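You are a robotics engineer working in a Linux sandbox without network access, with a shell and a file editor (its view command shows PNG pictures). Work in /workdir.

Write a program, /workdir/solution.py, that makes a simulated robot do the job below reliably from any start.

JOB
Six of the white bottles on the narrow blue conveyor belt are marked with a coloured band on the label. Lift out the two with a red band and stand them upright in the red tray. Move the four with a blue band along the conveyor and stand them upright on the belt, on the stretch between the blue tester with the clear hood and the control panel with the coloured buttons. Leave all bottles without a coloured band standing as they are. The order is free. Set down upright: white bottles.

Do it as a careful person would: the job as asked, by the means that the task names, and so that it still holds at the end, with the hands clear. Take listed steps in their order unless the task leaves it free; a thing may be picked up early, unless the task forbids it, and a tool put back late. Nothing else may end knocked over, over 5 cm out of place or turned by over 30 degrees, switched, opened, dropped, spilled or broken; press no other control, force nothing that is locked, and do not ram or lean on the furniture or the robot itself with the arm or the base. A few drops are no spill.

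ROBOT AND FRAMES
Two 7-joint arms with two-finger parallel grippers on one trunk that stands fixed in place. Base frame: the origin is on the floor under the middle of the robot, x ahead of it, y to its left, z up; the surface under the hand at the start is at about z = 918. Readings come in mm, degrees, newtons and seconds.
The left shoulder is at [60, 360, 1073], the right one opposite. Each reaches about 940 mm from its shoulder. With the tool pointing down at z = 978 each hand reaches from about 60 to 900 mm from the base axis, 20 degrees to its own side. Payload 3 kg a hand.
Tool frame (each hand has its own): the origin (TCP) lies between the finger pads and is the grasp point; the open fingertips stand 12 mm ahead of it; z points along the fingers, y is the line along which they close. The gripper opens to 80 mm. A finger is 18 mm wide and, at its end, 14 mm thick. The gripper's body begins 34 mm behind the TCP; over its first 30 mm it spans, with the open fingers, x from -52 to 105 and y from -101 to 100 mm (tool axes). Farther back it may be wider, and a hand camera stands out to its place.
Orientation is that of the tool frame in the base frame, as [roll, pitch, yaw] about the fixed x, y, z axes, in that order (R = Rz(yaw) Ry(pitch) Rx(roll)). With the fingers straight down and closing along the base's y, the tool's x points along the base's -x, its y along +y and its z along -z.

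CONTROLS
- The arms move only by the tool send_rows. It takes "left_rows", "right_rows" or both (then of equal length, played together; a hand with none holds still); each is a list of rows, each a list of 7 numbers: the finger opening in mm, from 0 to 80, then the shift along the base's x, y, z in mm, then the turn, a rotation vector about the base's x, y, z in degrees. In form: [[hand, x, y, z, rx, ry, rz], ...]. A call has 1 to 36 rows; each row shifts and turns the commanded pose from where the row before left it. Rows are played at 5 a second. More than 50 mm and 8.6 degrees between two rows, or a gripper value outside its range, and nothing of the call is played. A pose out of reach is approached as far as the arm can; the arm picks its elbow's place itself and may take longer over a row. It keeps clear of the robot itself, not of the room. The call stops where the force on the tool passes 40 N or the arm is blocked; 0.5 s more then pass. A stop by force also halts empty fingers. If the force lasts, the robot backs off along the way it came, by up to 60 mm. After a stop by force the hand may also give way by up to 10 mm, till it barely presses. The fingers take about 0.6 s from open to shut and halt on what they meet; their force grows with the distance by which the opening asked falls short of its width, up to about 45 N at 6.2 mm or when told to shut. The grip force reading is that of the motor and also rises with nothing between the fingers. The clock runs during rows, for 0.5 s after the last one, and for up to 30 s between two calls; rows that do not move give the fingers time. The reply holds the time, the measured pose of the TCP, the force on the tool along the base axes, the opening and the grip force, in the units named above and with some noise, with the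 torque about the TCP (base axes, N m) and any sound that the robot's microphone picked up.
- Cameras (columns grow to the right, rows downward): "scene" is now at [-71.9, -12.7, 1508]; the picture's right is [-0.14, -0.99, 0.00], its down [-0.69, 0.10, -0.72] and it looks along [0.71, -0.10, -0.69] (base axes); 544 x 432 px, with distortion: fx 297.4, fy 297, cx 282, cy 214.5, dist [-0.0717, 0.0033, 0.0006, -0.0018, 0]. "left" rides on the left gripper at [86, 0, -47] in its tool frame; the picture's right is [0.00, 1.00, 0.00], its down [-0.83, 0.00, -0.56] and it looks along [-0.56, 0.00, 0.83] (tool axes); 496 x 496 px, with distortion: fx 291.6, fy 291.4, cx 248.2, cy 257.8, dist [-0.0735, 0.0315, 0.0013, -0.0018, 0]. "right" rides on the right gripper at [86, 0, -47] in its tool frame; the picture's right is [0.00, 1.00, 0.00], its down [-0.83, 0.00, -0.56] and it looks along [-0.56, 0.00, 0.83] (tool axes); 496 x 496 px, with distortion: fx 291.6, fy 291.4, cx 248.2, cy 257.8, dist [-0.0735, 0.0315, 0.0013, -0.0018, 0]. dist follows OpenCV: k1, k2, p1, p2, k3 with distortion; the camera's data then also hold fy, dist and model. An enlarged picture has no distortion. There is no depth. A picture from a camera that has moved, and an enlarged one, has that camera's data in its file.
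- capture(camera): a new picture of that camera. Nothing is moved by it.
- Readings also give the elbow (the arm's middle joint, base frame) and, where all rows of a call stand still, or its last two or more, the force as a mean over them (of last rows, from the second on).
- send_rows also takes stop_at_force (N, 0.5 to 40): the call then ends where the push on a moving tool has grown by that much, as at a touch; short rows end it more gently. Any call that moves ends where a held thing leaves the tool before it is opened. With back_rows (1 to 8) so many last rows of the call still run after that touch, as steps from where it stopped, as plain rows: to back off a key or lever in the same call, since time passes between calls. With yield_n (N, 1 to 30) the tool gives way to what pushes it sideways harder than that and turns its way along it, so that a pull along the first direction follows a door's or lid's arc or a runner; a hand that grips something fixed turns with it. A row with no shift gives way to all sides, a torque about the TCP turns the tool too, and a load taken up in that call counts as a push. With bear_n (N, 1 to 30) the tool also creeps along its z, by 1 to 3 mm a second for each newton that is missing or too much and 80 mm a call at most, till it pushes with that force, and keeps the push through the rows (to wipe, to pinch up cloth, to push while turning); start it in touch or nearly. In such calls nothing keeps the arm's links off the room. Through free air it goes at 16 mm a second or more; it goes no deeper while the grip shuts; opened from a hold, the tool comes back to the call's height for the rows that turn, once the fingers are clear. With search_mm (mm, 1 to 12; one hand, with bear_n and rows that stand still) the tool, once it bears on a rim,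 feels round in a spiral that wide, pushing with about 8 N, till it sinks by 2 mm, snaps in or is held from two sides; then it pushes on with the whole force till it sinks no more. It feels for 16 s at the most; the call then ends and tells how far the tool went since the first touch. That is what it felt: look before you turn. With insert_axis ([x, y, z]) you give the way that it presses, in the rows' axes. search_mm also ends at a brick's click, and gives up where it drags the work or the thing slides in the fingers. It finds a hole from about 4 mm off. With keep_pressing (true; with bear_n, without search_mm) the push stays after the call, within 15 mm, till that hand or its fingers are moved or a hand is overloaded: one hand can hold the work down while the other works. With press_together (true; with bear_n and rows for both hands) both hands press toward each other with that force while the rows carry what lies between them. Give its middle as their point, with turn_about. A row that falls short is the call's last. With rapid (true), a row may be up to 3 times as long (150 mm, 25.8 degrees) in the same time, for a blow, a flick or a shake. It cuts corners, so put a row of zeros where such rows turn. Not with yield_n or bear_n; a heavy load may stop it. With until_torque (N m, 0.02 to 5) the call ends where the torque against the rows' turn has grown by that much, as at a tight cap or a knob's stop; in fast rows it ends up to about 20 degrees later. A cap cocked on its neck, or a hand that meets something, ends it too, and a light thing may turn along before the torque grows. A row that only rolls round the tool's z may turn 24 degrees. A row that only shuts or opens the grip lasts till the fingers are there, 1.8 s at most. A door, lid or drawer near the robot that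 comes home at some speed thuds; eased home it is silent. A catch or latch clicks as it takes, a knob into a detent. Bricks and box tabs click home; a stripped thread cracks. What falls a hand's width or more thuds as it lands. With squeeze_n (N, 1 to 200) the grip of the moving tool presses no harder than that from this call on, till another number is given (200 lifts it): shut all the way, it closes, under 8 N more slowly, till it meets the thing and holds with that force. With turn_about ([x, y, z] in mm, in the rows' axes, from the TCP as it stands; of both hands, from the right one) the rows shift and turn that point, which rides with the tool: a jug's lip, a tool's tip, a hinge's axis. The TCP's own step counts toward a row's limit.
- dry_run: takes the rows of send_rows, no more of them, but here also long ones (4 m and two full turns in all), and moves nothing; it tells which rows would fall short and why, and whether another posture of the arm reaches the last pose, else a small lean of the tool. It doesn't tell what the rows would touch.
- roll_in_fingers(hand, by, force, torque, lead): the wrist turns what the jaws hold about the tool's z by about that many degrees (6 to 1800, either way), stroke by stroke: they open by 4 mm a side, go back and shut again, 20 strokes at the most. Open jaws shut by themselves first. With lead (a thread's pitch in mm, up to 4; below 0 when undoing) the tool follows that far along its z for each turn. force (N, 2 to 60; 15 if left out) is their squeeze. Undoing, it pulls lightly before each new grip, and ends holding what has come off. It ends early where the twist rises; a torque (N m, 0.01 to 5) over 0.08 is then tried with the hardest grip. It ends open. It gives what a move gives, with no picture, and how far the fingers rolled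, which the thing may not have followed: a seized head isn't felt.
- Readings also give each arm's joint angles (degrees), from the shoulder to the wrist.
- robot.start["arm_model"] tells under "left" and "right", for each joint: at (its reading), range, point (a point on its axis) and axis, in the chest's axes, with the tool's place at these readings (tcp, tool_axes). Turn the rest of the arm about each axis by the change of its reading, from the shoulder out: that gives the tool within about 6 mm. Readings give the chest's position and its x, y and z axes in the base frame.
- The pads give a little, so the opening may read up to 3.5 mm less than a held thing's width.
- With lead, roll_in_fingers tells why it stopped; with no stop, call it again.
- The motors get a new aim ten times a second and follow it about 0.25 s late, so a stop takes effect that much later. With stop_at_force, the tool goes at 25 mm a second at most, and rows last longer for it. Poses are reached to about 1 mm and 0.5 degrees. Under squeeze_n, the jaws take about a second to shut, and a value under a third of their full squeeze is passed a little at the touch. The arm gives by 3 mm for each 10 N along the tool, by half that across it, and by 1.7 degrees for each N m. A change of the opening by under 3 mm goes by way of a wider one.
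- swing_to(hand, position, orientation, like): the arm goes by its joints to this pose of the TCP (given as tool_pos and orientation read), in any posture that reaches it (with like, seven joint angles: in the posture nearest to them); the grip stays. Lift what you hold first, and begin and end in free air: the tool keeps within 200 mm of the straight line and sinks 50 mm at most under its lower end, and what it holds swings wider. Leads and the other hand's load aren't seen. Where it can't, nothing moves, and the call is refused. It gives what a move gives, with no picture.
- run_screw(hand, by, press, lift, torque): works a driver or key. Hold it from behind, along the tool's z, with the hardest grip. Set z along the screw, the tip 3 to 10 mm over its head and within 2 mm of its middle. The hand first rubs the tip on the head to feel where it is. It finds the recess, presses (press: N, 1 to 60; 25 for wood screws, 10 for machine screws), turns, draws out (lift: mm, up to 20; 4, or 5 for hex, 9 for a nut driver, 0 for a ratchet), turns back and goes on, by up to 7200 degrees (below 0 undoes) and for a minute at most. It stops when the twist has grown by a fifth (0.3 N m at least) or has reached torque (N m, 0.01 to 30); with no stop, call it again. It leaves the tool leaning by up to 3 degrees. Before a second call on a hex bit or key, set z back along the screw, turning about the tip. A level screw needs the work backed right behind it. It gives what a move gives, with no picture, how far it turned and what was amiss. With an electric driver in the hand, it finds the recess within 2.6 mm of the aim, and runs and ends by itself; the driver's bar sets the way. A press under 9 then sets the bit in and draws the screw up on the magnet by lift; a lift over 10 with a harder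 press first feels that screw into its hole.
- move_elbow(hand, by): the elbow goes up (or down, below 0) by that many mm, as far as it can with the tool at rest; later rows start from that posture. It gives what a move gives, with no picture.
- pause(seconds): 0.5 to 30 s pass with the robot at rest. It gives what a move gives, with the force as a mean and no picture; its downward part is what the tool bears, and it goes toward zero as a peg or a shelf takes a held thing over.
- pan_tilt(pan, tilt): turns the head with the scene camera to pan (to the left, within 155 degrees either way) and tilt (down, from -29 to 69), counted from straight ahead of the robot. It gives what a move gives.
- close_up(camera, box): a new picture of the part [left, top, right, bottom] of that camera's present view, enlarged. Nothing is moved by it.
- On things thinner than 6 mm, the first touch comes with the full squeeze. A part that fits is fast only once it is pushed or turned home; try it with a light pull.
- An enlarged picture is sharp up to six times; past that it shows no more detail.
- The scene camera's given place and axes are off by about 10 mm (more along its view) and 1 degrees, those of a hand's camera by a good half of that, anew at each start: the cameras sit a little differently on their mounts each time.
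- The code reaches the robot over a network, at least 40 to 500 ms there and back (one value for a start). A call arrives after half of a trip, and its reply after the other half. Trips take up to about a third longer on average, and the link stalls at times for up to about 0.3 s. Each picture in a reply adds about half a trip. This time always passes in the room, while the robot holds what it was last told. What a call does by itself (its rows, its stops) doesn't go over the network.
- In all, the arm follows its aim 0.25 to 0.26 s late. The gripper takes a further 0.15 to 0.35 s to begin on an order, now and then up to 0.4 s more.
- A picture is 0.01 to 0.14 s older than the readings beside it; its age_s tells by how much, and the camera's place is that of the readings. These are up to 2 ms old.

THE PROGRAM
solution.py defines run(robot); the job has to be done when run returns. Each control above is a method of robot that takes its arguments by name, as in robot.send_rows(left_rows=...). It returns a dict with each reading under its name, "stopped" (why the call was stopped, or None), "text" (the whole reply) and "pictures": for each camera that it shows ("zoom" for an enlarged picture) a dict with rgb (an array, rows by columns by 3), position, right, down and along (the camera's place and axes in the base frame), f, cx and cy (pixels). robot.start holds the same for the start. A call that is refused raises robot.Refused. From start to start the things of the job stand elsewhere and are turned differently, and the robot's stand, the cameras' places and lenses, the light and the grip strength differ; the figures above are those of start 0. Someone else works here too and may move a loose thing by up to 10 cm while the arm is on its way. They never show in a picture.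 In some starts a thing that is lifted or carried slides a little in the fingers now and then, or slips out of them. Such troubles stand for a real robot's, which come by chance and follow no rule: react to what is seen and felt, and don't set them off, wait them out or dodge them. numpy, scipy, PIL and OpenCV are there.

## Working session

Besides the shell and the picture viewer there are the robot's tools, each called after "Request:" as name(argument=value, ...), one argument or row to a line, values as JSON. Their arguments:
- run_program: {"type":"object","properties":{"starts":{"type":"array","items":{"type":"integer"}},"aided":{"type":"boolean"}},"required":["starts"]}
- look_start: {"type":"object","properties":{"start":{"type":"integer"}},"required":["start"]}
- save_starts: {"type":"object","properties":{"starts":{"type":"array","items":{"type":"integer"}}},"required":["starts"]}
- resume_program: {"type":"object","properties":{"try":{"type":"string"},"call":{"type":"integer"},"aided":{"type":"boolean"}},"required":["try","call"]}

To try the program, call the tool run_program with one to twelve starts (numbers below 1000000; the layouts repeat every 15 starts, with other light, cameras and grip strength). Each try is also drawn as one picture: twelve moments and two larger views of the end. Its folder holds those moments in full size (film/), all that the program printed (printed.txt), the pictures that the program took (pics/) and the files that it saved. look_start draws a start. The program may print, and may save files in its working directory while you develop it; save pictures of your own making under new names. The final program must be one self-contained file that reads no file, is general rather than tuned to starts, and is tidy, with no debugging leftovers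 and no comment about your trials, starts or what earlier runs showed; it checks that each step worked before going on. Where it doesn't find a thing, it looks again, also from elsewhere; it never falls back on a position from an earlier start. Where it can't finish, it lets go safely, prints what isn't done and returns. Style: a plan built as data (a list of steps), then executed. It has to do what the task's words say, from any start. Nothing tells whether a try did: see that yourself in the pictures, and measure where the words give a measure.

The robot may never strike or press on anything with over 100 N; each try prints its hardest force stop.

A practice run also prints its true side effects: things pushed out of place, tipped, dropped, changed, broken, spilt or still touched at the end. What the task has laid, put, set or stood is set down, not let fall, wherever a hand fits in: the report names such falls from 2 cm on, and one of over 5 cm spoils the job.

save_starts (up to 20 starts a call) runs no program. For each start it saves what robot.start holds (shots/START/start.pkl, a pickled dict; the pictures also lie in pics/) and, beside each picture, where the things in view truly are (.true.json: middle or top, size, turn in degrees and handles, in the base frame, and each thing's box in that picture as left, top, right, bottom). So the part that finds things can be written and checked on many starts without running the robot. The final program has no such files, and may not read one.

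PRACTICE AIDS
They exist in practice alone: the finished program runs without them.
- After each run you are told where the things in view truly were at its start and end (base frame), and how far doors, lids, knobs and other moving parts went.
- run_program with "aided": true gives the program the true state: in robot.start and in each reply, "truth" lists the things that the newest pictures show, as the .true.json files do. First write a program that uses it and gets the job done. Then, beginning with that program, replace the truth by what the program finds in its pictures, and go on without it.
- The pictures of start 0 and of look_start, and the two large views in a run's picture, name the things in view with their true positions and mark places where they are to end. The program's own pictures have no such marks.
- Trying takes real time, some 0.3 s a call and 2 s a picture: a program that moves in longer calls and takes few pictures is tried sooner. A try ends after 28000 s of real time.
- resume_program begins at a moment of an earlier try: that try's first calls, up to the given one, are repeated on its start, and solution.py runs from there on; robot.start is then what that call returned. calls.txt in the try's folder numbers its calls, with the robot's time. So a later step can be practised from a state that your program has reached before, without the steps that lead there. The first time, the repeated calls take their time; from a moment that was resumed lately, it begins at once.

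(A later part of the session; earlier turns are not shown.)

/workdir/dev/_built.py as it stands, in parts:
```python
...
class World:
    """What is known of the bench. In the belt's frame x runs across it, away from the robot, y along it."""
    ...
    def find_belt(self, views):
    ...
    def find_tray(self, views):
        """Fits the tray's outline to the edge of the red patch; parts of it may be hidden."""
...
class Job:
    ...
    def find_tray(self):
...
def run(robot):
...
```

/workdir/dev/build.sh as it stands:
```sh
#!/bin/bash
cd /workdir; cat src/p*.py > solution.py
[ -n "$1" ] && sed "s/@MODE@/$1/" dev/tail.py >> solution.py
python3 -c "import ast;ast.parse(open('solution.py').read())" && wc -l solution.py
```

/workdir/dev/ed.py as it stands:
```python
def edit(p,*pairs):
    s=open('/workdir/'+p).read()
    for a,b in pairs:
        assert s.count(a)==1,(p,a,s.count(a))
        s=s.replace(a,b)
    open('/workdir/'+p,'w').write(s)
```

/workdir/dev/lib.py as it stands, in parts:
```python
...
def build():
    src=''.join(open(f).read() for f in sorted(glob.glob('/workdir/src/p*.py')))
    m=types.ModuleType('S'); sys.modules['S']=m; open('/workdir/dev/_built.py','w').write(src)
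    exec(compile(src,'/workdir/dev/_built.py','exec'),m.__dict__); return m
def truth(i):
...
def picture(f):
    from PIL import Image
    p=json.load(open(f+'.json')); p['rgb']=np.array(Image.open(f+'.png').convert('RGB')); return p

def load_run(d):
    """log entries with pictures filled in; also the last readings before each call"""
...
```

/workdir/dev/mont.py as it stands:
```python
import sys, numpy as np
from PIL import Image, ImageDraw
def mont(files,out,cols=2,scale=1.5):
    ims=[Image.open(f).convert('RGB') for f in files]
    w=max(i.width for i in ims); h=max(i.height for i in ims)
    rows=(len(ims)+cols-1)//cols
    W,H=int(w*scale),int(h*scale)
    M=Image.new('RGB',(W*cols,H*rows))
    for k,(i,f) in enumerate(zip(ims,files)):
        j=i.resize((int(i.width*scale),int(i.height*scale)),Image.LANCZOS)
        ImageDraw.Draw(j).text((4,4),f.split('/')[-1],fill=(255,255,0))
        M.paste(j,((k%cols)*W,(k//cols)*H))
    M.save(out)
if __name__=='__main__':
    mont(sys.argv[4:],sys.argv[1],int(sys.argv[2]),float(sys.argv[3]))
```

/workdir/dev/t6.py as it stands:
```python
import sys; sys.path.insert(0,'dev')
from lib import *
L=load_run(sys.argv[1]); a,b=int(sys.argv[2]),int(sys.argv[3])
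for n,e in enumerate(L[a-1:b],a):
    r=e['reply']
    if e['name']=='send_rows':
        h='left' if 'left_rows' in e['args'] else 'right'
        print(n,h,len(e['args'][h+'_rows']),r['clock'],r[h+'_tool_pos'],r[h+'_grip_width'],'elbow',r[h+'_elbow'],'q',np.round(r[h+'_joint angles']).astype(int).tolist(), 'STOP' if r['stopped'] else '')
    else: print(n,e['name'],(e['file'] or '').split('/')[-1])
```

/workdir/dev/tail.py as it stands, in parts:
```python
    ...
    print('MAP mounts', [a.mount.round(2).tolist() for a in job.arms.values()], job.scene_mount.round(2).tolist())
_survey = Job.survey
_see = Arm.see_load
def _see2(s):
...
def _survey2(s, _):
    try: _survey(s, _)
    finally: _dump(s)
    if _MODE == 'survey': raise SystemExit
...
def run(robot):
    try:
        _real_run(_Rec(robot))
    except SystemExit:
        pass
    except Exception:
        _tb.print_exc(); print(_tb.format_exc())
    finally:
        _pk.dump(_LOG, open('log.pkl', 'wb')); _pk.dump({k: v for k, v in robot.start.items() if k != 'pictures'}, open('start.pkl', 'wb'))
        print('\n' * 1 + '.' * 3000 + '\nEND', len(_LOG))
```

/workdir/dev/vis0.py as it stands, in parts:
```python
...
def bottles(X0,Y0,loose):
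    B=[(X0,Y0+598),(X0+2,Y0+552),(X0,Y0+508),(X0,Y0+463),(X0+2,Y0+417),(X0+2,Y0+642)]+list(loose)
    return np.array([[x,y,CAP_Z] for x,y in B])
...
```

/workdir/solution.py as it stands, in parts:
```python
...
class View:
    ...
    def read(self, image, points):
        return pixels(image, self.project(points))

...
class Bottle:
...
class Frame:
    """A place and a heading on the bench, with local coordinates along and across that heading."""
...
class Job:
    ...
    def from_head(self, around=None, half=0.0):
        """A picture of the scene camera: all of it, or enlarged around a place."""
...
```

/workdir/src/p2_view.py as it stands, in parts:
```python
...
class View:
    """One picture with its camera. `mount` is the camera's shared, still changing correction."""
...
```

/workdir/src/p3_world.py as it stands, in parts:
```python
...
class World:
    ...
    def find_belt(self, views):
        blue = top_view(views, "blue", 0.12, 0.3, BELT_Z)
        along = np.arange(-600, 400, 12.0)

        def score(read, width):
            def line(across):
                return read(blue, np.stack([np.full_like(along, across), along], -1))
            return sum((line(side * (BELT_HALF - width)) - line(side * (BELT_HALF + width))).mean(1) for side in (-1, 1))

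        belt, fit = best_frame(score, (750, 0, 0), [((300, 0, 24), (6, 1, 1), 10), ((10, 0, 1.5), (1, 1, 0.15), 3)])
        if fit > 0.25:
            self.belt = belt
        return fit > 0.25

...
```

Request:
resume_program(
  try="runs/008_start10",
  call=168,
  aided=true,
)

```text
start 10: the program ran to its end; ended at 384 s after 28 calls; force stops 0; side effects: retained tipped; picture: runs/010_start10/film.png
truly, at the start (base frame, mm): reject bottle middle [820.0, 228.0, 966.0], turned 90.0 degrees; red reject tray top [550.0, -183.0, 921.0], turned 25.0 degrees; reject bottle middle [773.0, 59.0, 964.0], turned 82.0 degrees; sample bottle middle [820.0, -52.0, 966.0], turned -39.0 degrees; belt's infeed stretch top [820.0, -280.0, 920.0], turned 0.0 degrees; sample bottle middle [820.0, 93.0, 966.0], turned -90.0 degrees; sample bottle middle [820.0, 183.0, 966.0], turned 180.0 degrees; sample bottle middle [820.0, 318.0, 966.0], turned 0.0 degrees; gold cap middle [596.0, 371.0, 1011.0], turned -89.0 degrees; white bottle middle [596.0, 371.0, 968.0], turned -89.0 degrees; gold cap middle [654.0, 368.0, 1011.0], turned -96.0 degrees; gold cap middle [597.0, 451.0, 1011.0], turned -103.0 degrees; red reject tray middle [550.0, -183.0, 935.0], turned 25.0 degrees; white bottle middle [654.0, 368.0, 968.0], turned -96.0 degrees; white bottle middle [597.0, 451.0, 968.0], turned -103.0 degrees; gold cap middle [655.0, 452.0, 1011.0], turned -70.0 degrees
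truly, at the end (base frame, mm): reject bottle middle [595.0, -166.0, 968.0], turned 90.0 degrees; red reject tray top [550.0, -183.0, 921.0], turned 25.0 degrees; reject bottle middle [517.0, -201.0, 968.0], turned 82.0 degrees; sample bottle middle [819.0, -348.0, 966.0], turned -39.0 degrees; belt's infeed stretch top [820.0, -280.0, 920.0], turned 0.0 degrees; sample bottle middle [821.0, -290.0, 966.0], turned -97.0 degrees; sample bottle middle [750.0, 165.0, 935.0], turned 125.0 degrees; sample bottle middle [820.0, -234.0, 966.0], turned 23.0 degrees; gold cap middle [596.0, 528.0, 1011.0], turned -87.0 degrees; gold cap middle [597.0, 451.0, 1011.0], turned -103.0 degrees; start button middle [607.0, -515.0, 982.0], slid to -0.0 (shut 0.0, open 4.0); stop button middle [607.0, -580.0, 982.0], slid to -0.0 (shut 0.0, open 4.0); white bottle middle [596.0, 528.0, 968.0], turned -87.0 degrees; gold cap middle [596.0, 371.0, 1011.0], turned -89.0 degrees; jog button middle [607.0, -645.0, 982.0], slid to -0.0 (shut 0.0, open 4.0); white bottle middle [597.0, 451.0, 968.0], turned -103.0 degrees
truly, parts that move: start button slides from 0 (shut) to 4 (open) mm: -0 at the start, -0 to -0 on the way, -0 at the end; stop button slides from 0 (shut) to 4 (open) mm: -0 at the start, -0 to -0 on the way, -0 at the end; jog button slides from 0 (shut) to 4 (open) mm: -0 at the start, -0 to -0 on the way, -0 at the end; counter reset button slides from 0 (shut) to 4 (open) mm: -0 at the start, -0 to -0 on the way, -0 at the end
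................................................................................................................................................................................................................................................................................................................................................................................................................................................................................................................................................................................................................................................................................................................................................................................................................................................................................................................................................................................................................................................................................................................................................................................................................................................................................................................................................................................................................................................................................................................................................................................................................................................................................................................................................................................................................................................................................................................................................................................................................................................................................................................................................................................................................................................................................................................................................................................................................................................................................................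............................................................................................
END 28
```

```bash
cd /workdir; python3 - <<'E'
import sys; sys.path.insert(0,'/workdir/dev')
from ed import edit
edit('dev/tail.py',("        print('\\n' * 1 + '.' * 3000 + '\\nEND', len(_LOG))","        print('\\n' * 45 + 'END', len(_LOG))"))
E
grep -v '^$' runs/010_start10/printed.txt | cut -c1-200 | head -30; ls runs/010_start10/pics; python3 dev/mont.py dev/a.png 3 1 $(ls runs/010_start10/pics/*_{scene,zoom}.png | head -6)
```

```text
MAP belt None tester None panel None tray None
MAP [] 0
MAP mounts [[0.0, 0.0, 0.0, 0.0, 0.0, 0.0], [0.0, 0.0, 0.0, 0.0, 0.0, 0.0]] [0.0, 0.0, 0.0, 0.0, 0.0, 0.0]
survey: found no belt with banded bottles
  #12 t=365.7 free_hands
MAP belt None tester None panel None tray None
MAP [] 0
MAP mounts [[0.0, 0.0, 0.0, 0.0, 0.0, 0.0], [0.0, 0.0, 0.0, 0.0, 0.0, 0.0]] [0.0, 0.0, 0.0, 0.0, 0.0, 0.0]
survey: found no belt with banded bottles
  #20 t=374.6 free_hands
MAP belt None tester None panel None tray None
MAP [] 0
MAP mounts [[0.0, 0.0, 0.0, 0.0, 0.0, 0.0], [0.0, 0.0, 0.0, 0.0, 0.0, 0.0]] [0.0, 0.0, 0.0, 0.0, 0.0, 0.0]
survey: found no belt with banded bottles
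  #28 t=383.6 free_hands
not done: 0 of 2 bottles with a red band were set in place, and that is not confirmed
not done: 0 of 4 bottles with a blue band were set in place, and that is not confirmed
........................................................................................................................................................................................................
END 28
210_scene.json
210_scene.png
212_scene.json
212_scene.png
214_scene.json
214_scene.png
216_scene.json
216_scene.png
218_scene.json
218_scene.png
220_scene.json
220_scene.png
222_scene.json
222_scene.png
224_scene.json
224_scene.png
226_scene.json
226_scene.png
228_scene.json
228_scene.png
230_scene.json
230_scene.png
232_scene.json
232_scene.pngls: cannot access 'runs/010_start10/pics/*_zoom.png': No such file or directory
```

View /workdir/dev/a.png

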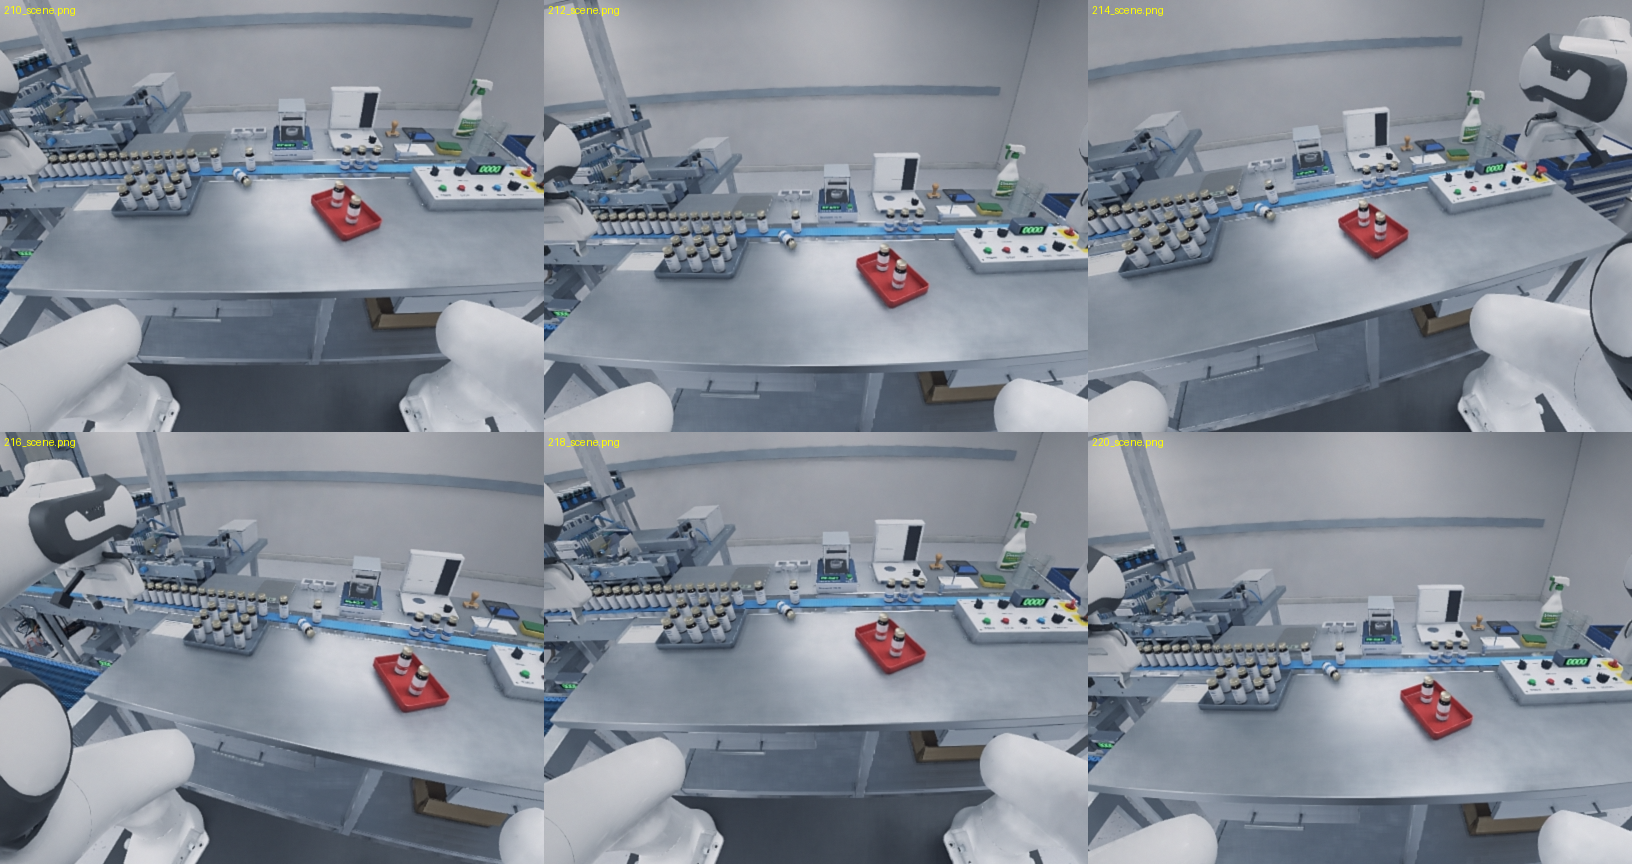

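```bash
cd /workdir; cat > dev/t9.py <<'E'
import sys,time; sys.path.insert(0,'dev')
from lib import *; S=build()
bf=S.best_frame; last=[0]
def bf2(*a):
    r=bf(*a); last[0]=r; return r
S.best_frame=bf2
fs=[('runs/010_start10/pics/%d_scene'%k,10) for k in (210,212,214,216)]+[(f'runs/007_start{i}/pics/005_scene',i) for i in (0,9,10)]+[(f'shots/{i}/pics/000_scene',i) for i in range(35)]
for f,i in fs:
    v=S.View(picture(f),np.zeros(6)); w=S.World(); w.find_belt([v]); b=last[0]; w.find_tray([v]); t=last[0]; T=truth(i)
    print(f[5:22],'belt %.2f'%b[1],'dx %.0f'%(b[0].origin[0]-T['X0']),'ang %.1f'%b[0].angle,'| tray %.2f'%t[1],(t[0].origin-T['tray'][:2]).round(),round((t[0].angle-T['tray'][2]+90)%180-90))
E
python3 dev/t9.py
```

```text
010_start10/pics/ belt 0.19 dx -23 ang 2.0 | tray 0.66 [-11. -18.] 0
010_start10/pics/ belt 0.21 dx -34 ang 1.5 | tray 0.66 [-23. -20.] 0
010_start10/pics/ belt 0.20 dx -36 ang 1.4 | tray 0.62 [-21.  -8.] 0
010_start10/pics/ belt 0.20 dx -13 ang 2.1 | tray 0.65 [ -6. -30.] 1
007_start0/pics/0 belt 0.35 dx 22 ang 1.6 | tray 0.65 [  1. -19.] -1
007_start9/pics/0 belt 0.45 dx 12 ang 0.1 | tray 0.93 [11. -7.] 0
007_start10/pics/ belt 0.28 dx -23 ang 2.0 | tray 0.81 [-11. -18.] 0
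/0/pics/000_scene belt 0.36 dx 18 ang 1.6 | tray 0.68 [ -0. -14.] -2
/1/pics/000_scene belt 0.52 dx -34 ang -1.2 | tray 0.64 [-17.  14.] 1
/2/pics/000_scene belt 0.44 dx 2 ang -0.6 | tray 0.85 [3. 0.] -1
/3/pics/000_scene belt 0.21 dx 5 ang 1.4 | tray 0.84 [ 9. -4.] 1
/4/pics/000_scene belt 0.42 dx 10 ang -1.9 | tray 0.96 [2. 8.] -1
/5/pics/000_scene belt 0.33 dx 6 ang 1.1 | tray 0.84 [13. -2.] 1
/6/pics/000_scene belt 0.39 dx -1 ang -0.0 | tray 0.67 [8. 0.] 0
/7/pics/000_scene belt 0.22 dx 9 ang -0.6 | tray 0.87 [ 8. -2.] 0
/8/pics/000_scene belt 0.26 dx -47 ang -0.7 | tray 0.63 [-24.  -9.] 0
/9/pics/000_scene belt 0.43 dx 11 ang -0.0 | tray 0.90 [11. -7.] -1
/10/pics/000_scen belt 0.30 dx -20 ang 2.1 | tray 0.81 [ -7. -19.] 1
/11/pics/000_scen belt 0.20 dx -30 ang 0.6 | tray 0.65 [-17.  -1.] 1
/12/pics/000_scen belt 0.47 dx -4 ang -0.3 | tray 0.68 [ 5. 26.] -1
/13/pics/000_scen belt 0.27 dx 23 ang -0.5 | tray 0.94 [17.  7.] 0
/14/pics/000_scen belt 0.14 dx -14 ang -0.2 | tray 0.78 [-6. 11.] 0
/15/pics/000_scen belt 0.32 dx 9 ang -0.0 | tray 0.98 [0. 3.] 0
/16/pics/000_scen belt 0.17 dx -10 ang -1.4 | tray 0.83 [-11.   8.] -1
/17/pics/000_scen belt 0.37 dx -18 ang -0.5 | tray 0.89 [-17.  -3.] 0
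/18/pics/000_scen belt 0.22 dx 20 ang -0.9 | tray 0.78 [22. 11.] 0
/19/pics/000_scen belt 0.28 dx -26 ang -1.7 | tray 0.87 [-15.   7.] -1
/20/pics/000_scen belt 0.29 dx 30 ang -1.2 | tray 0.96 [15. 12.] -1
/21/pics/000_scen belt 0.31 dx 3 ang -0.0 | tray 0.83 [ 3. -1.] 0
/22/pics/000_scen belt 0.40 dx 23 ang -0.0 | tray 0.90 [ 18. -20.] 0
/23/pics/000_scen belt 0.16 dx 5 ang 0.4 | tray 0.64 [ 6. 16.] 0
/24/pics/000_scen belt 0.48 dx -12 ang -0.6 | tray 0.81 [-9. 11.] -1
/25/pics/000_scen belt 0.30 dx -3 ang 1.4 | tray 0.74 [9. 9.] 0
/26/pics/000_scen belt 0.43 dx -8 ang 0.5 | tray 0.85 [-4. 15.] 2
/27/pics/000_scen belt 0.23 dx 20 ang -0.8 | tray 0.93 [12. 15.] 0
/28/pics/000_scen belt 0.15 dx -28 ang 0.8 | tray 0.66 [-10.  14.] 2
/29/pics/000_scen belt 0.34 dx 30 ang -0.5 | tray 0.84 [20. 16.] 1
/30/pics/000_scen belt 0.22 dx 29 ang -0.0 | tray 0.94 [13. -4.] 0
/31/pics/000_scen belt 0.24 dx 10 ang -0.2 | tray 0.80 [  7. -17.] -1
/32/pics/000_scen belt 0.47 dx -3 ang -0.5 | tray 0.72 [  2. -15.] 0
/33/pics/000_scen belt 0.23 dx 9 ang -0.5 | tray 0.91 [8. 2.] 0
/34/pics/000_scen belt 0.38 dx 10 ang -0.5 | tray 0.96 [ 6. 13.] 1
```

```bash
cd /workdir; python3 - <<'E'
import sys; sys.path.insert(0,'/workdir/dev')
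from ed import edit
edit('src/p3_world.py',("        if fit > 0.25:\n            self.belt = belt\n        return fit > 0.25","        if fit > 0.08:\n            self.belt = belt\n        return fit > 0.08"))
E
dev/build.sh full
```

```text
1527 solution.py
```

Request:
resume_program(
  try="runs/008_start10",
  call=168,
  aided=true,
)

```text
start 10: the program ran to its end; ended at 512 s after 76 calls; force stops 0; side effects: retained tipped; picture: runs/011_start10/film.png
truly, at the start (base frame, mm): reject bottle middle [820.0, 228.0, 966.0], turned 90.0 degrees; red reject tray top [550.0, -183.0, 921.0], turned 25.0 degrees; reject bottle middle [773.0, 59.0, 964.0], turned 82.0 degrees; sample bottle middle [820.0, -52.0, 966.0], turned -39.0 degrees; belt's infeed stretch top [820.0, -280.0, 920.0], turned 0.0 degrees; sample bottle middle [820.0, 93.0, 966.0], turned -90.0 degrees; sample bottle middle [820.0, 183.0, 966.0], turned 180.0 degrees; sample bottle middle [820.0, 318.0, 966.0], turned 0.0 degrees; gold cap middle [596.0, 371.0, 1011.0], turned -89.0 degrees; white bottle middle [596.0, 371.0, 968.0], turned -89.0 degrees; gold cap middle [654.0, 368.0, 1011.0], turned -96.0 degrees; gold cap middle [597.0, 451.0, 1011.0], turned -103.0 degrees; red reject tray middle [550.0, -183.0, 935.0], turned 25.0 degrees; white bottle middle [654.0, 368.0, 968.0], turned -96.0 degrees; white bottle middle [597.0, 451.0, 968.0], turned -103.0 degrees; gold cap middle [655.0, 452.0, 1011.0], turned -70.0 degrees
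truly, at the end (base frame, mm): reject bottle middle [595.0, -166.0, 968.0], turned 90.0 degrees; red reject tray top [550.0, -183.0, 921.0], turned 25.0 degrees; reject bottle middle [517.0, -201.0, 968.0], turned 82.0 degrees; sample bottle middle [819.0, -348.0, 966.0], turned -39.0 degrees; belt's infeed stretch top [820.0, -280.0, 920.0], turned 0.0 degrees; sample bottle middle [821.0, -290.0, 966.0], turned -97.0 degrees; sample bottle middle [750.0, 165.0, 935.0], turned 125.0 degrees; sample bottle middle [820.0, -234.0, 966.0], turned 23.0 degrees; gold cap middle [596.0, 528.0, 1011.0], turned -87.0 degrees; gold cap middle [597.0, 451.0, 1011.0], turned -103.0 degrees; start button middle [607.0, -515.0, 982.0], slid to -0.0 (shut 0.0, open 4.0); stop button middle [607.0, -580.0, 982.0], slid to -0.0 (shut 0.0, open 4.0); white bottle middle [596.0, 528.0, 968.0], turned -87.0 degrees; gold cap middle [596.0, 371.0, 1011.0], turned -89.0 degrees; jog button middle [607.0, -645.0, 982.0], slid to -0.0 (shut 0.0, open 4.0); white bottle middle [597.0, 451.0, 968.0], turned -103.0 degrees
truly, parts that move: start button slides from 0 (shut) to 4 (open) mm: -0 at the start, -0 to -0 on the way, -0 at the end; stop button slides from 0 (shut) to 4 (open) mm: -0 at the start, -0 to -0 on the way, -0 at the end; jog button slides from 0 (shut) to 4 (open) mm: -0 at the start, -0 to -0 on the way, -0 at the end; counter reset button slides from 0 (shut) to 4 (open) mm: -0 at the start, -0 to -0 on the way, -0 at the end; test button slides from 0 (shut) to 4 (open) mm: -0 at the start, -0 to -0 on the way, -0 at the end; speed dial turns from 0 (shut) to 90 (open) degrees: 45 at the start, 45 to 45 on the way, 45 at the end
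MAP belt Frame(origin=array([816.,   0.]), angle=np.float64(0.22499999999999898)) tester None panel None tray None
MAP ['blue@[819.9, -347.5]', 'red@[593.7, -167.3]', 'blue@[820.3, -290.3]', 'blue@[818.4, -233.2]', 'red@[516.8, -202.2]'] 5
MAP mounts [[0.79, -0.34, -0.79, -0.61, -1.49, 8.79], [1.3, -0.11, 0.91, 4.49, -4.82, 3.96]] [0.0, 0.0, 0.0, 0.0, 0.0, 0.0]
survey: could not calibrate the scene camera
  #27 t=404.3 free_hands
MAP belt Frame(origin=array([816.,   0.]), angle=np.float64(0.14999999999999902)) tester None panel None tray None
MAP ['blue@[819.7, -290.0]', 'blue@[818.9, -347.5]', 'red@[594.0, -166.9]', 'blue@[818.1, -233.8]', 'red@[517.1, -201.6]'] 5
MAP mounts [[0.8, -0.38, -0.36, -0.2, -1.24, 10.0], [1.09, -0.02, 0.71, 4.79, -4.02, 4.06]] [0.0, 0.0, 0.0, 0.0, 0.0, 0.0]
survey: could not calibrate the scene camera
  #51 t=456.0 free_hands
MAP belt Frame(origin=array([816.,   0.]), angle=np.float64(0.39999999999999947)) tester None panel None tray None
MAP ['blue@[818.7, -346.6]', 'blue@[819.6, -289.8]', 'red@[593.8, -167.5]', 'blue@[817.9, -233.6]', 'red@[517.0, -202.2]'] 5
MAP mounts [[0.83, -0.57, -0.29, -1.34, -1.06, 10.12], [1.05, -0.24, 0.77, 3.93, -3.81, 4.3]] [0.0, 0.0, 0.0, 0.0, 0.0, 0.0]
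survey: could not calibrate the scene camera
  #75 t=507.2 free_hands
not done: 0 of 2 bottles with a red band were set in place, and that is not confirmed
not done: 0 of 4 bottles with a blue band were set in place, and that is not confirmed













































END 76
```

```bash
cd /workdir; grep -v '^$' $(ls -d runs/* | tail -1)/printed.txt | cut -c1-220 | head -60
```

```text
MAP belt Frame(origin=array([816.,   0.]), angle=np.float64(0.22499999999999898)) tester None panel None tray None
MAP ['blue@[819.9, -347.5]', 'red@[593.7, -167.3]', 'blue@[820.3, -290.3]', 'blue@[818.4, -233.2]', 'red@[516.8, -202.2]'] 5
MAP mounts [[0.79, -0.34, -0.79, -0.61, -1.49, 8.79], [1.3, -0.11, 0.91, 4.49, -4.82, 3.96]] [0.0, 0.0, 0.0, 0.0, 0.0, 0.0]
survey: could not calibrate the scene camera
  #27 t=404.3 free_hands
MAP belt Frame(origin=array([816.,   0.]), angle=np.float64(0.14999999999999902)) tester None panel None tray None
MAP ['blue@[819.7, -290.0]', 'blue@[818.9, -347.5]', 'red@[594.0, -166.9]', 'blue@[818.1, -233.8]', 'red@[517.1, -201.6]'] 5
MAP mounts [[0.8, -0.38, -0.36, -0.2, -1.24, 10.0], [1.09, -0.02, 0.71, 4.79, -4.02, 4.06]] [0.0, 0.0, 0.0, 0.0, 0.0, 0.0]
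survey: could not calibrate the scene camera
  #51 t=456.0 free_hands
MAP belt Frame(origin=array([816.,   0.]), angle=np.float64(0.39999999999999947)) tester None panel None tray None
MAP ['blue@[818.7, -346.6]', 'blue@[819.6, -289.8]', 'red@[593.8, -167.5]', 'blue@[817.9, -233.6]', 'red@[517.0, -202.2]'] 5
MAP mounts [[0.83, -0.57, -0.29, -1.34, -1.06, 10.12], [1.05, -0.24, 0.77, 3.93, -3.81, 4.3]] [0.0, 0.0, 0.0, 0.0, 0.0, 0.0]
survey: could not calibrate the scene camera
  #75 t=507.2 free_hands
not done: 0 of 2 bottles with a red band were set in place, and that is not confirmed
not done: 0 of 4 bottles with a blue band were set in place, and that is not confirmed
END 76
```

```bash
cd /workdir; cat > dev/build.sh <<'E'
#!/bin/bash
# build.sh [mode [state.json]]
cd /workdir; cat src/p*.py > solution.py
if [ -n "$1" ]; then sed "s/@MODE@/$1/" dev/tail.py >> solution.py; echo "_STATE = $( [ -n "$2" ] && cat $2 || echo None )" >> solution.py; fi
python3 -c "import ast;ast.parse(open('solution.py').read())" && wc -l solution.py
E
python3 - <<'E'
import sys; sys.path.insert(0,'/workdir/dev')
from ed import edit
edit('dev/tail.py',
("    try: _survey(s, _)\n","""    if _STATE:
        w = s.world; d = _STATE
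        for a, m in zip(s.arms.values(), d['mounts']): a.mount[:] = m
        s.scene_mount[:] = d['scene']; w.belt = Frame(np.array(d['belt'][:2]), d['belt'][2]); w.tray = Frame(np.array(d['tray'][:2]), d['tray'][2])
        w.tester_y, w.panel_y = d['ends']; s.last_place = np.array(d['last']); s.surveyed = True
        for x, y, band in d['bottles']:
            w.bottles.append(Bottle(np.array([x, y]), 2.0)); w.bottles[-1].votes[band] = 1.0
        s.from_head()
        return
    try: _survey(s, _)
"""),
("_survey = Job.survey\n","""_plan = Job.make_plan
def _plan2(s):
    if s.surveyed and s.last_place is not None:
        w = s.world; f = lambda v: np.round(v, 2).tolist()
        d = dict(mounts=[f(a.mount) for a in s.arms.values()], scene=f(s.scene_mount), belt=f([*w.belt.origin, w.belt.angle]), tray=f([*w.tray.origin, w.tray.angle]),
                 ends=f([w.tester_y, w.panel_y]), last=f(s.last_place), bottles=[[*f(b.xy), b.band] for b in w.bottles])
        open(f'state_{len(_LOG)}.txt', 'w').write(repr(d))
    return _plan(s)
Job.make_plan = _plan2
_survey = Job.survey
"""),
("print('\\n' * 45 + 'END', len(_LOG))","print('END', len(_LOG))"))
from lib import *
T=truth(10)
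B=[[x,y,'plain'] for x,y,b in T['B'] if not b and y<760]+[[595,-166,'red'],[517,-201,'red'],[819,-348,'blue'],[821,-290,'blue'],[820,-234,'blue']]
open('/workdir/dev/s10.txt','w').write(repr(dict(mounts=[[0.46, -0.35, 0.11, 0.31, 0.83, 12.5], [0.84, 0.17, 0.15, 5.37, -1.72, 4.14]],scene=[-1.21, 0.67, -0.73, -3.32, 3.87, 27.2],belt=[820.,0.,0.],tray=[554.,-185.,24.5],ends=[-30,-468],last=[740.,143.],bottles=B)))
E
dev/build.sh full dev/s10.txt
```

```text
1546 solution.py
```

Request:
resume_program(
  try="runs/008_start10",
  call=168,
  aided=true,
)

```text
start 10: the program ran to its end; ended at 456 s after 52 calls; force stops 0; side effects: none; picture: runs/012_start10/film.png
truly, at the start (base frame, mm): reject bottle middle [820.0, 228.0, 966.0], turned 90.0 degrees; red reject tray top [550.0, -183.0, 921.0], turned 25.0 degrees; reject bottle middle [773.0, 59.0, 964.0], turned 82.0 degrees; sample bottle middle [820.0, -52.0, 966.0], turned -39.0 degrees; belt's infeed stretch top [820.0, -280.0, 920.0], turned 0.0 degrees; sample bottle middle [820.0, 93.0, 966.0], turned -90.0 degrees; sample bottle middle [820.0, 183.0, 966.0], turned 180.0 degrees; sample bottle middle [820.0, 318.0, 966.0], turned 0.0 degrees; gold cap middle [596.0, 371.0, 1011.0], turned -89.0 degrees; white bottle middle [596.0, 371.0, 968.0], turned -89.0 degrees; gold cap middle [654.0, 368.0, 1011.0], turned -96.0 degrees; gold cap middle [597.0, 451.0, 1011.0], turned -103.0 degrees; red reject tray middle [550.0, -183.0, 935.0], turned 25.0 degrees; white bottle middle [654.0, 368.0, 968.0], turned -96.0 degrees; white bottle middle [597.0, 451.0, 968.0], turned -103.0 degrees; gold cap middle [655.0, 452.0, 1011.0], turned -70.0 degrees
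truly, at the end (base frame, mm): reject bottle middle [595.0, -166.0, 968.0], turned 90.0 degrees; red reject tray top [550.0, -183.0, 921.0], turned 25.0 degrees; reject bottle middle [517.0, -201.0, 968.0], turned 82.0 degrees; sample bottle middle [819.0, -348.0, 966.0], turned -39.0 degrees; belt's infeed stretch top [820.0, -280.0, 920.0], turned 0.0 degrees; sample bottle middle [821.0, -290.0, 966.0], turned -97.0 degrees; sample bottle middle [819.0, -171.0, 966.0], turned -130.0 degrees; sample bottle middle [820.0, -234.0, 966.0], turned 23.0 degrees; gold cap middle [596.0, 528.0, 1011.0], turned -87.0 degrees; gold cap middle [597.0, 451.0, 1011.0], turned -103.0 degrees; start button middle [607.0, -515.0, 982.0], slid to -0.0 (shut 0.0, open 4.0); stop button middle [607.0, -580.0, 982.0], slid to -0.0 (shut 0.0, open 4.0); white bottle middle [596.0, 528.0, 968.0], turned -87.0 degrees; gold cap middle [596.0, 371.0, 1011.0], turned -89.0 degrees; jog button middle [607.0, -645.0, 982.0], slid to -0.0 (shut 0.0, open 4.0); white bottle middle [597.0, 451.0, 968.0], turned -103.0 degrees
truly, parts that move: start button slides from 0 (shut) to 4 (open) mm: -0 at the start, -0 to -0 on the way, -0 at the end; stop button slides from 0 (shut) to 4 (open) mm: -0 at the start, -0 to -0 on the way, -0 at the end; jog button slides from 0 (shut) to 4 (open) mm: -0 at the start, -0 to -0 on the way, -0 at the end; counter reset button slides from 0 (shut) to 4 (open) mm: -0 at the start, -0 to -0 on the way, -0 at the end; test button slides from 0 (shut) to 4 (open) mm: -0 at the start, -0 to -0 on the way, -0 at the end; tester hood turns from 0 (shut) to 95 (open) degrees: -0 at the start, -0 to -0 on the way, -0 at the end; stop gate turns from 0 (shut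) to 90 (open) degrees: 0 at the start, 0 to 0 on the way, 0 at the end
  #1 t=None search blue
  #5 t=353.3 find_fallen blue [747.0, 164.0, 936.0]
  #11 t=363.4 stand_up fallen blue mid=[749.5, 165.1, 935.5] head=-143 up=0.00
  #14 t=371.4 pick_up left@[713.5, 136.1, 1012.3] w=42.1 fallen blue mid=[749.5, 165.1, 935.5] head=-143 up=0.00 pose([712.7, 137.4, 937.5] yaw=-143 lean=-40) 28.0
  #20 t=389.4 let_go left@[560.9, 159.9, 1010.5] w=27.6
  #22 t=393.3 search blue
  #24 t=397.6 bring blue@[559.2, 157.8]
  #30 t=410.0 pick_up right@[558.3, 157.5, 1046.7] w=41.8 blue@[560.3, 158.1] pose([560.3, 158.1, 1007.0] yaw=45 lean=8) 28.0
      #37 load grip_h=94.1 off=-6.2 tilt=3.5 w=27.8
      #40 load grip_h=95.0 off=-7.5 tilt=3.8 w=27.8
  #41 t=431.5 let_go right@[820.7, -170.4, 1010.5] w=27.8
  #44 t=435.5 inspect red
  #49 t=447.4 inspect blue
END 52
```

```bash
cd /workdir; python3 dev/t6.py runs/012_start10 1 52 | grep "capture\|close" | tr '\n' ';'; ls runs/012_start10/pics | head -3; cat > dev/t10.py <<'E'
import sys; sys.path.insert(0,'dev')
from lib import *; import subprocess
L=load_run(sys.argv[1]); fs=[L[int(n)-1]['file']+'.png' for n in sys.argv[4:]]
subprocess.run(['python3','dev/mont.py','dev/a.png',sys.argv[2],sys.argv[3],*fs])
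E
python3 dev/t10.py runs/012_start10 3 1.1 14 24 30 37 40 44
```

```text
1 capture 205_scene;5 capture 209_left;7 capture 211_left;9 capture 213_left;11 capture 215_left;14 capture 219_left;24 capture 230_left;28 close_up 234_zoom;29 capture 235_right;36 capture 243_scene;37 capture 244_right;39 capture 246_scene;40 capture 247_right;44 capture 251_right;45 capture 252_scene;49 capture 256_right;51 capture 258_right;205_scene.json
205_scene.png
209_left.jsonTraceback (most recent call last):
  File "/workdir/dev/t10.py", line 3, in <module>
    L=load_run(sys.argv[1]); fs=[L[int(n)-1]['file']+'.png' for n in sys.argv[4:]]
                                 ~~~~~~~~~~~~~~~~~~~^~~~~~~
TypeError: unsupported operand type(s) for +: 'NoneType' and 'str'
```

View /workdir/dev/a.png

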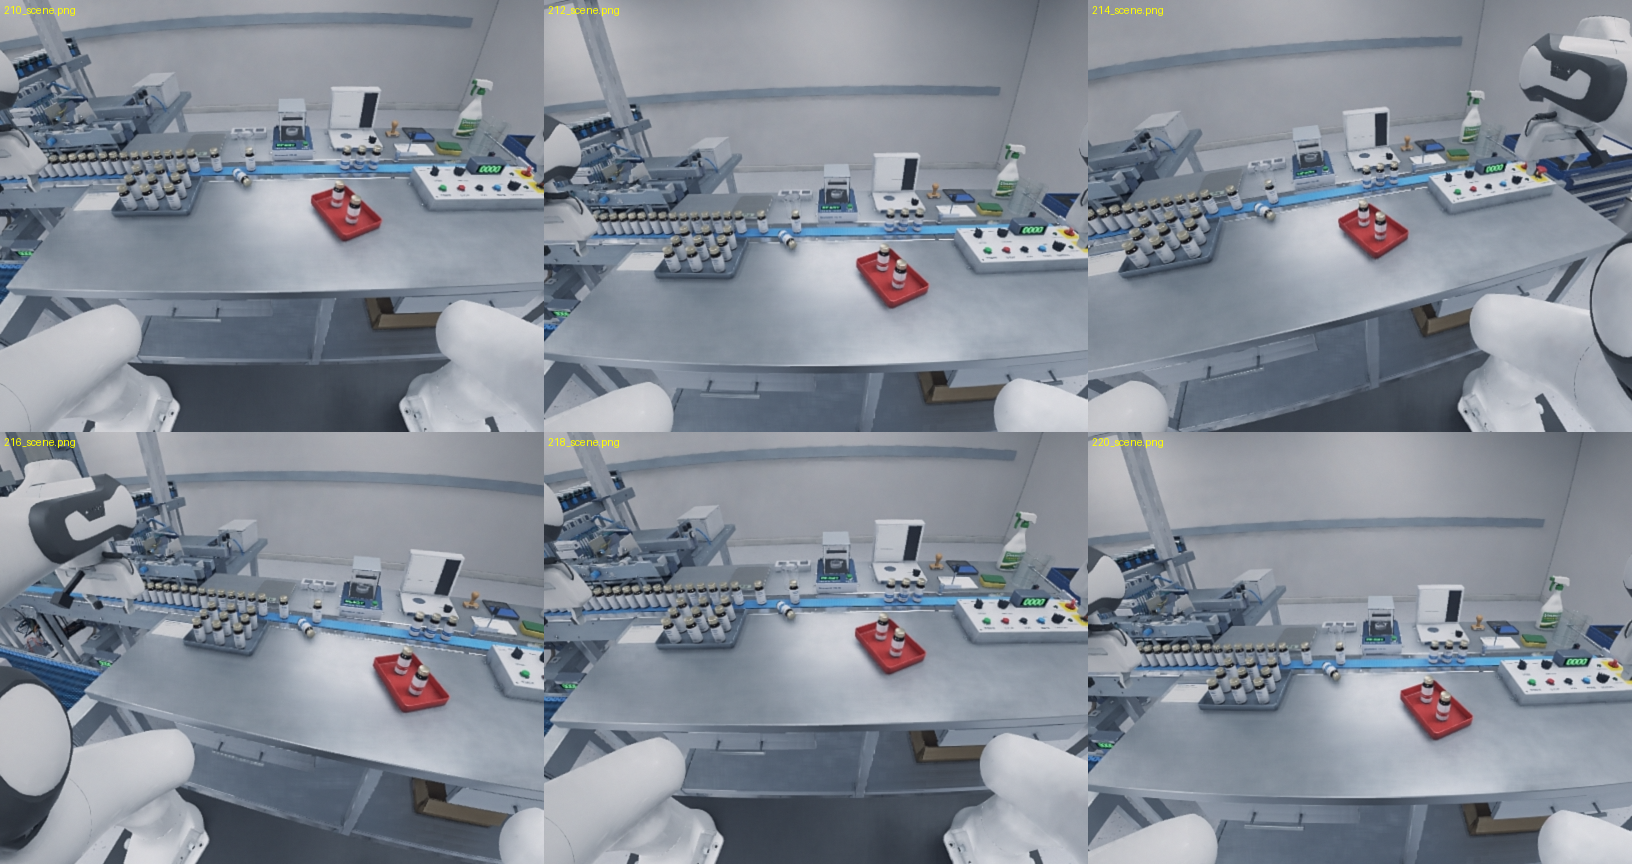

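```bash
cd /workdir; python3 dev/t10.py runs/012_start10 3 1.1 14 24 29 37 40 44; python3 - <<'E'
import sys; sys.path.insert(0,'/workdir/dev')
from lib import *
L=load_run('/workdir/runs/012_start10')
for n in (37,40):
    e=L[n-1]; print(e['last']['right_tool_pos'],[t for t in e['reply']['truth'] if t['name']=='sample bottle' and t['centre'][2]>970])
E
```

```text
[726.6, -41.9, 1021.6] [{'name': 'sample bottle', 'centre': [726.0, -43.0, 978.0], 'size': [35.0, 35.0, 93.0], 'yaw': -130.0, 'tilt': 0, 'foot_top_z': [931.0, 1024.0]}]
[819.8, -170.7, 1022.7] [{'name': 'sample bottle', 'centre': [820.0, -171.0, 979.0], 'size': [35.0, 35.0, 93.0], 'yaw': -130.0, 'tilt': 0, 'foot_top_z': [932.0, 1025.0]}]
```

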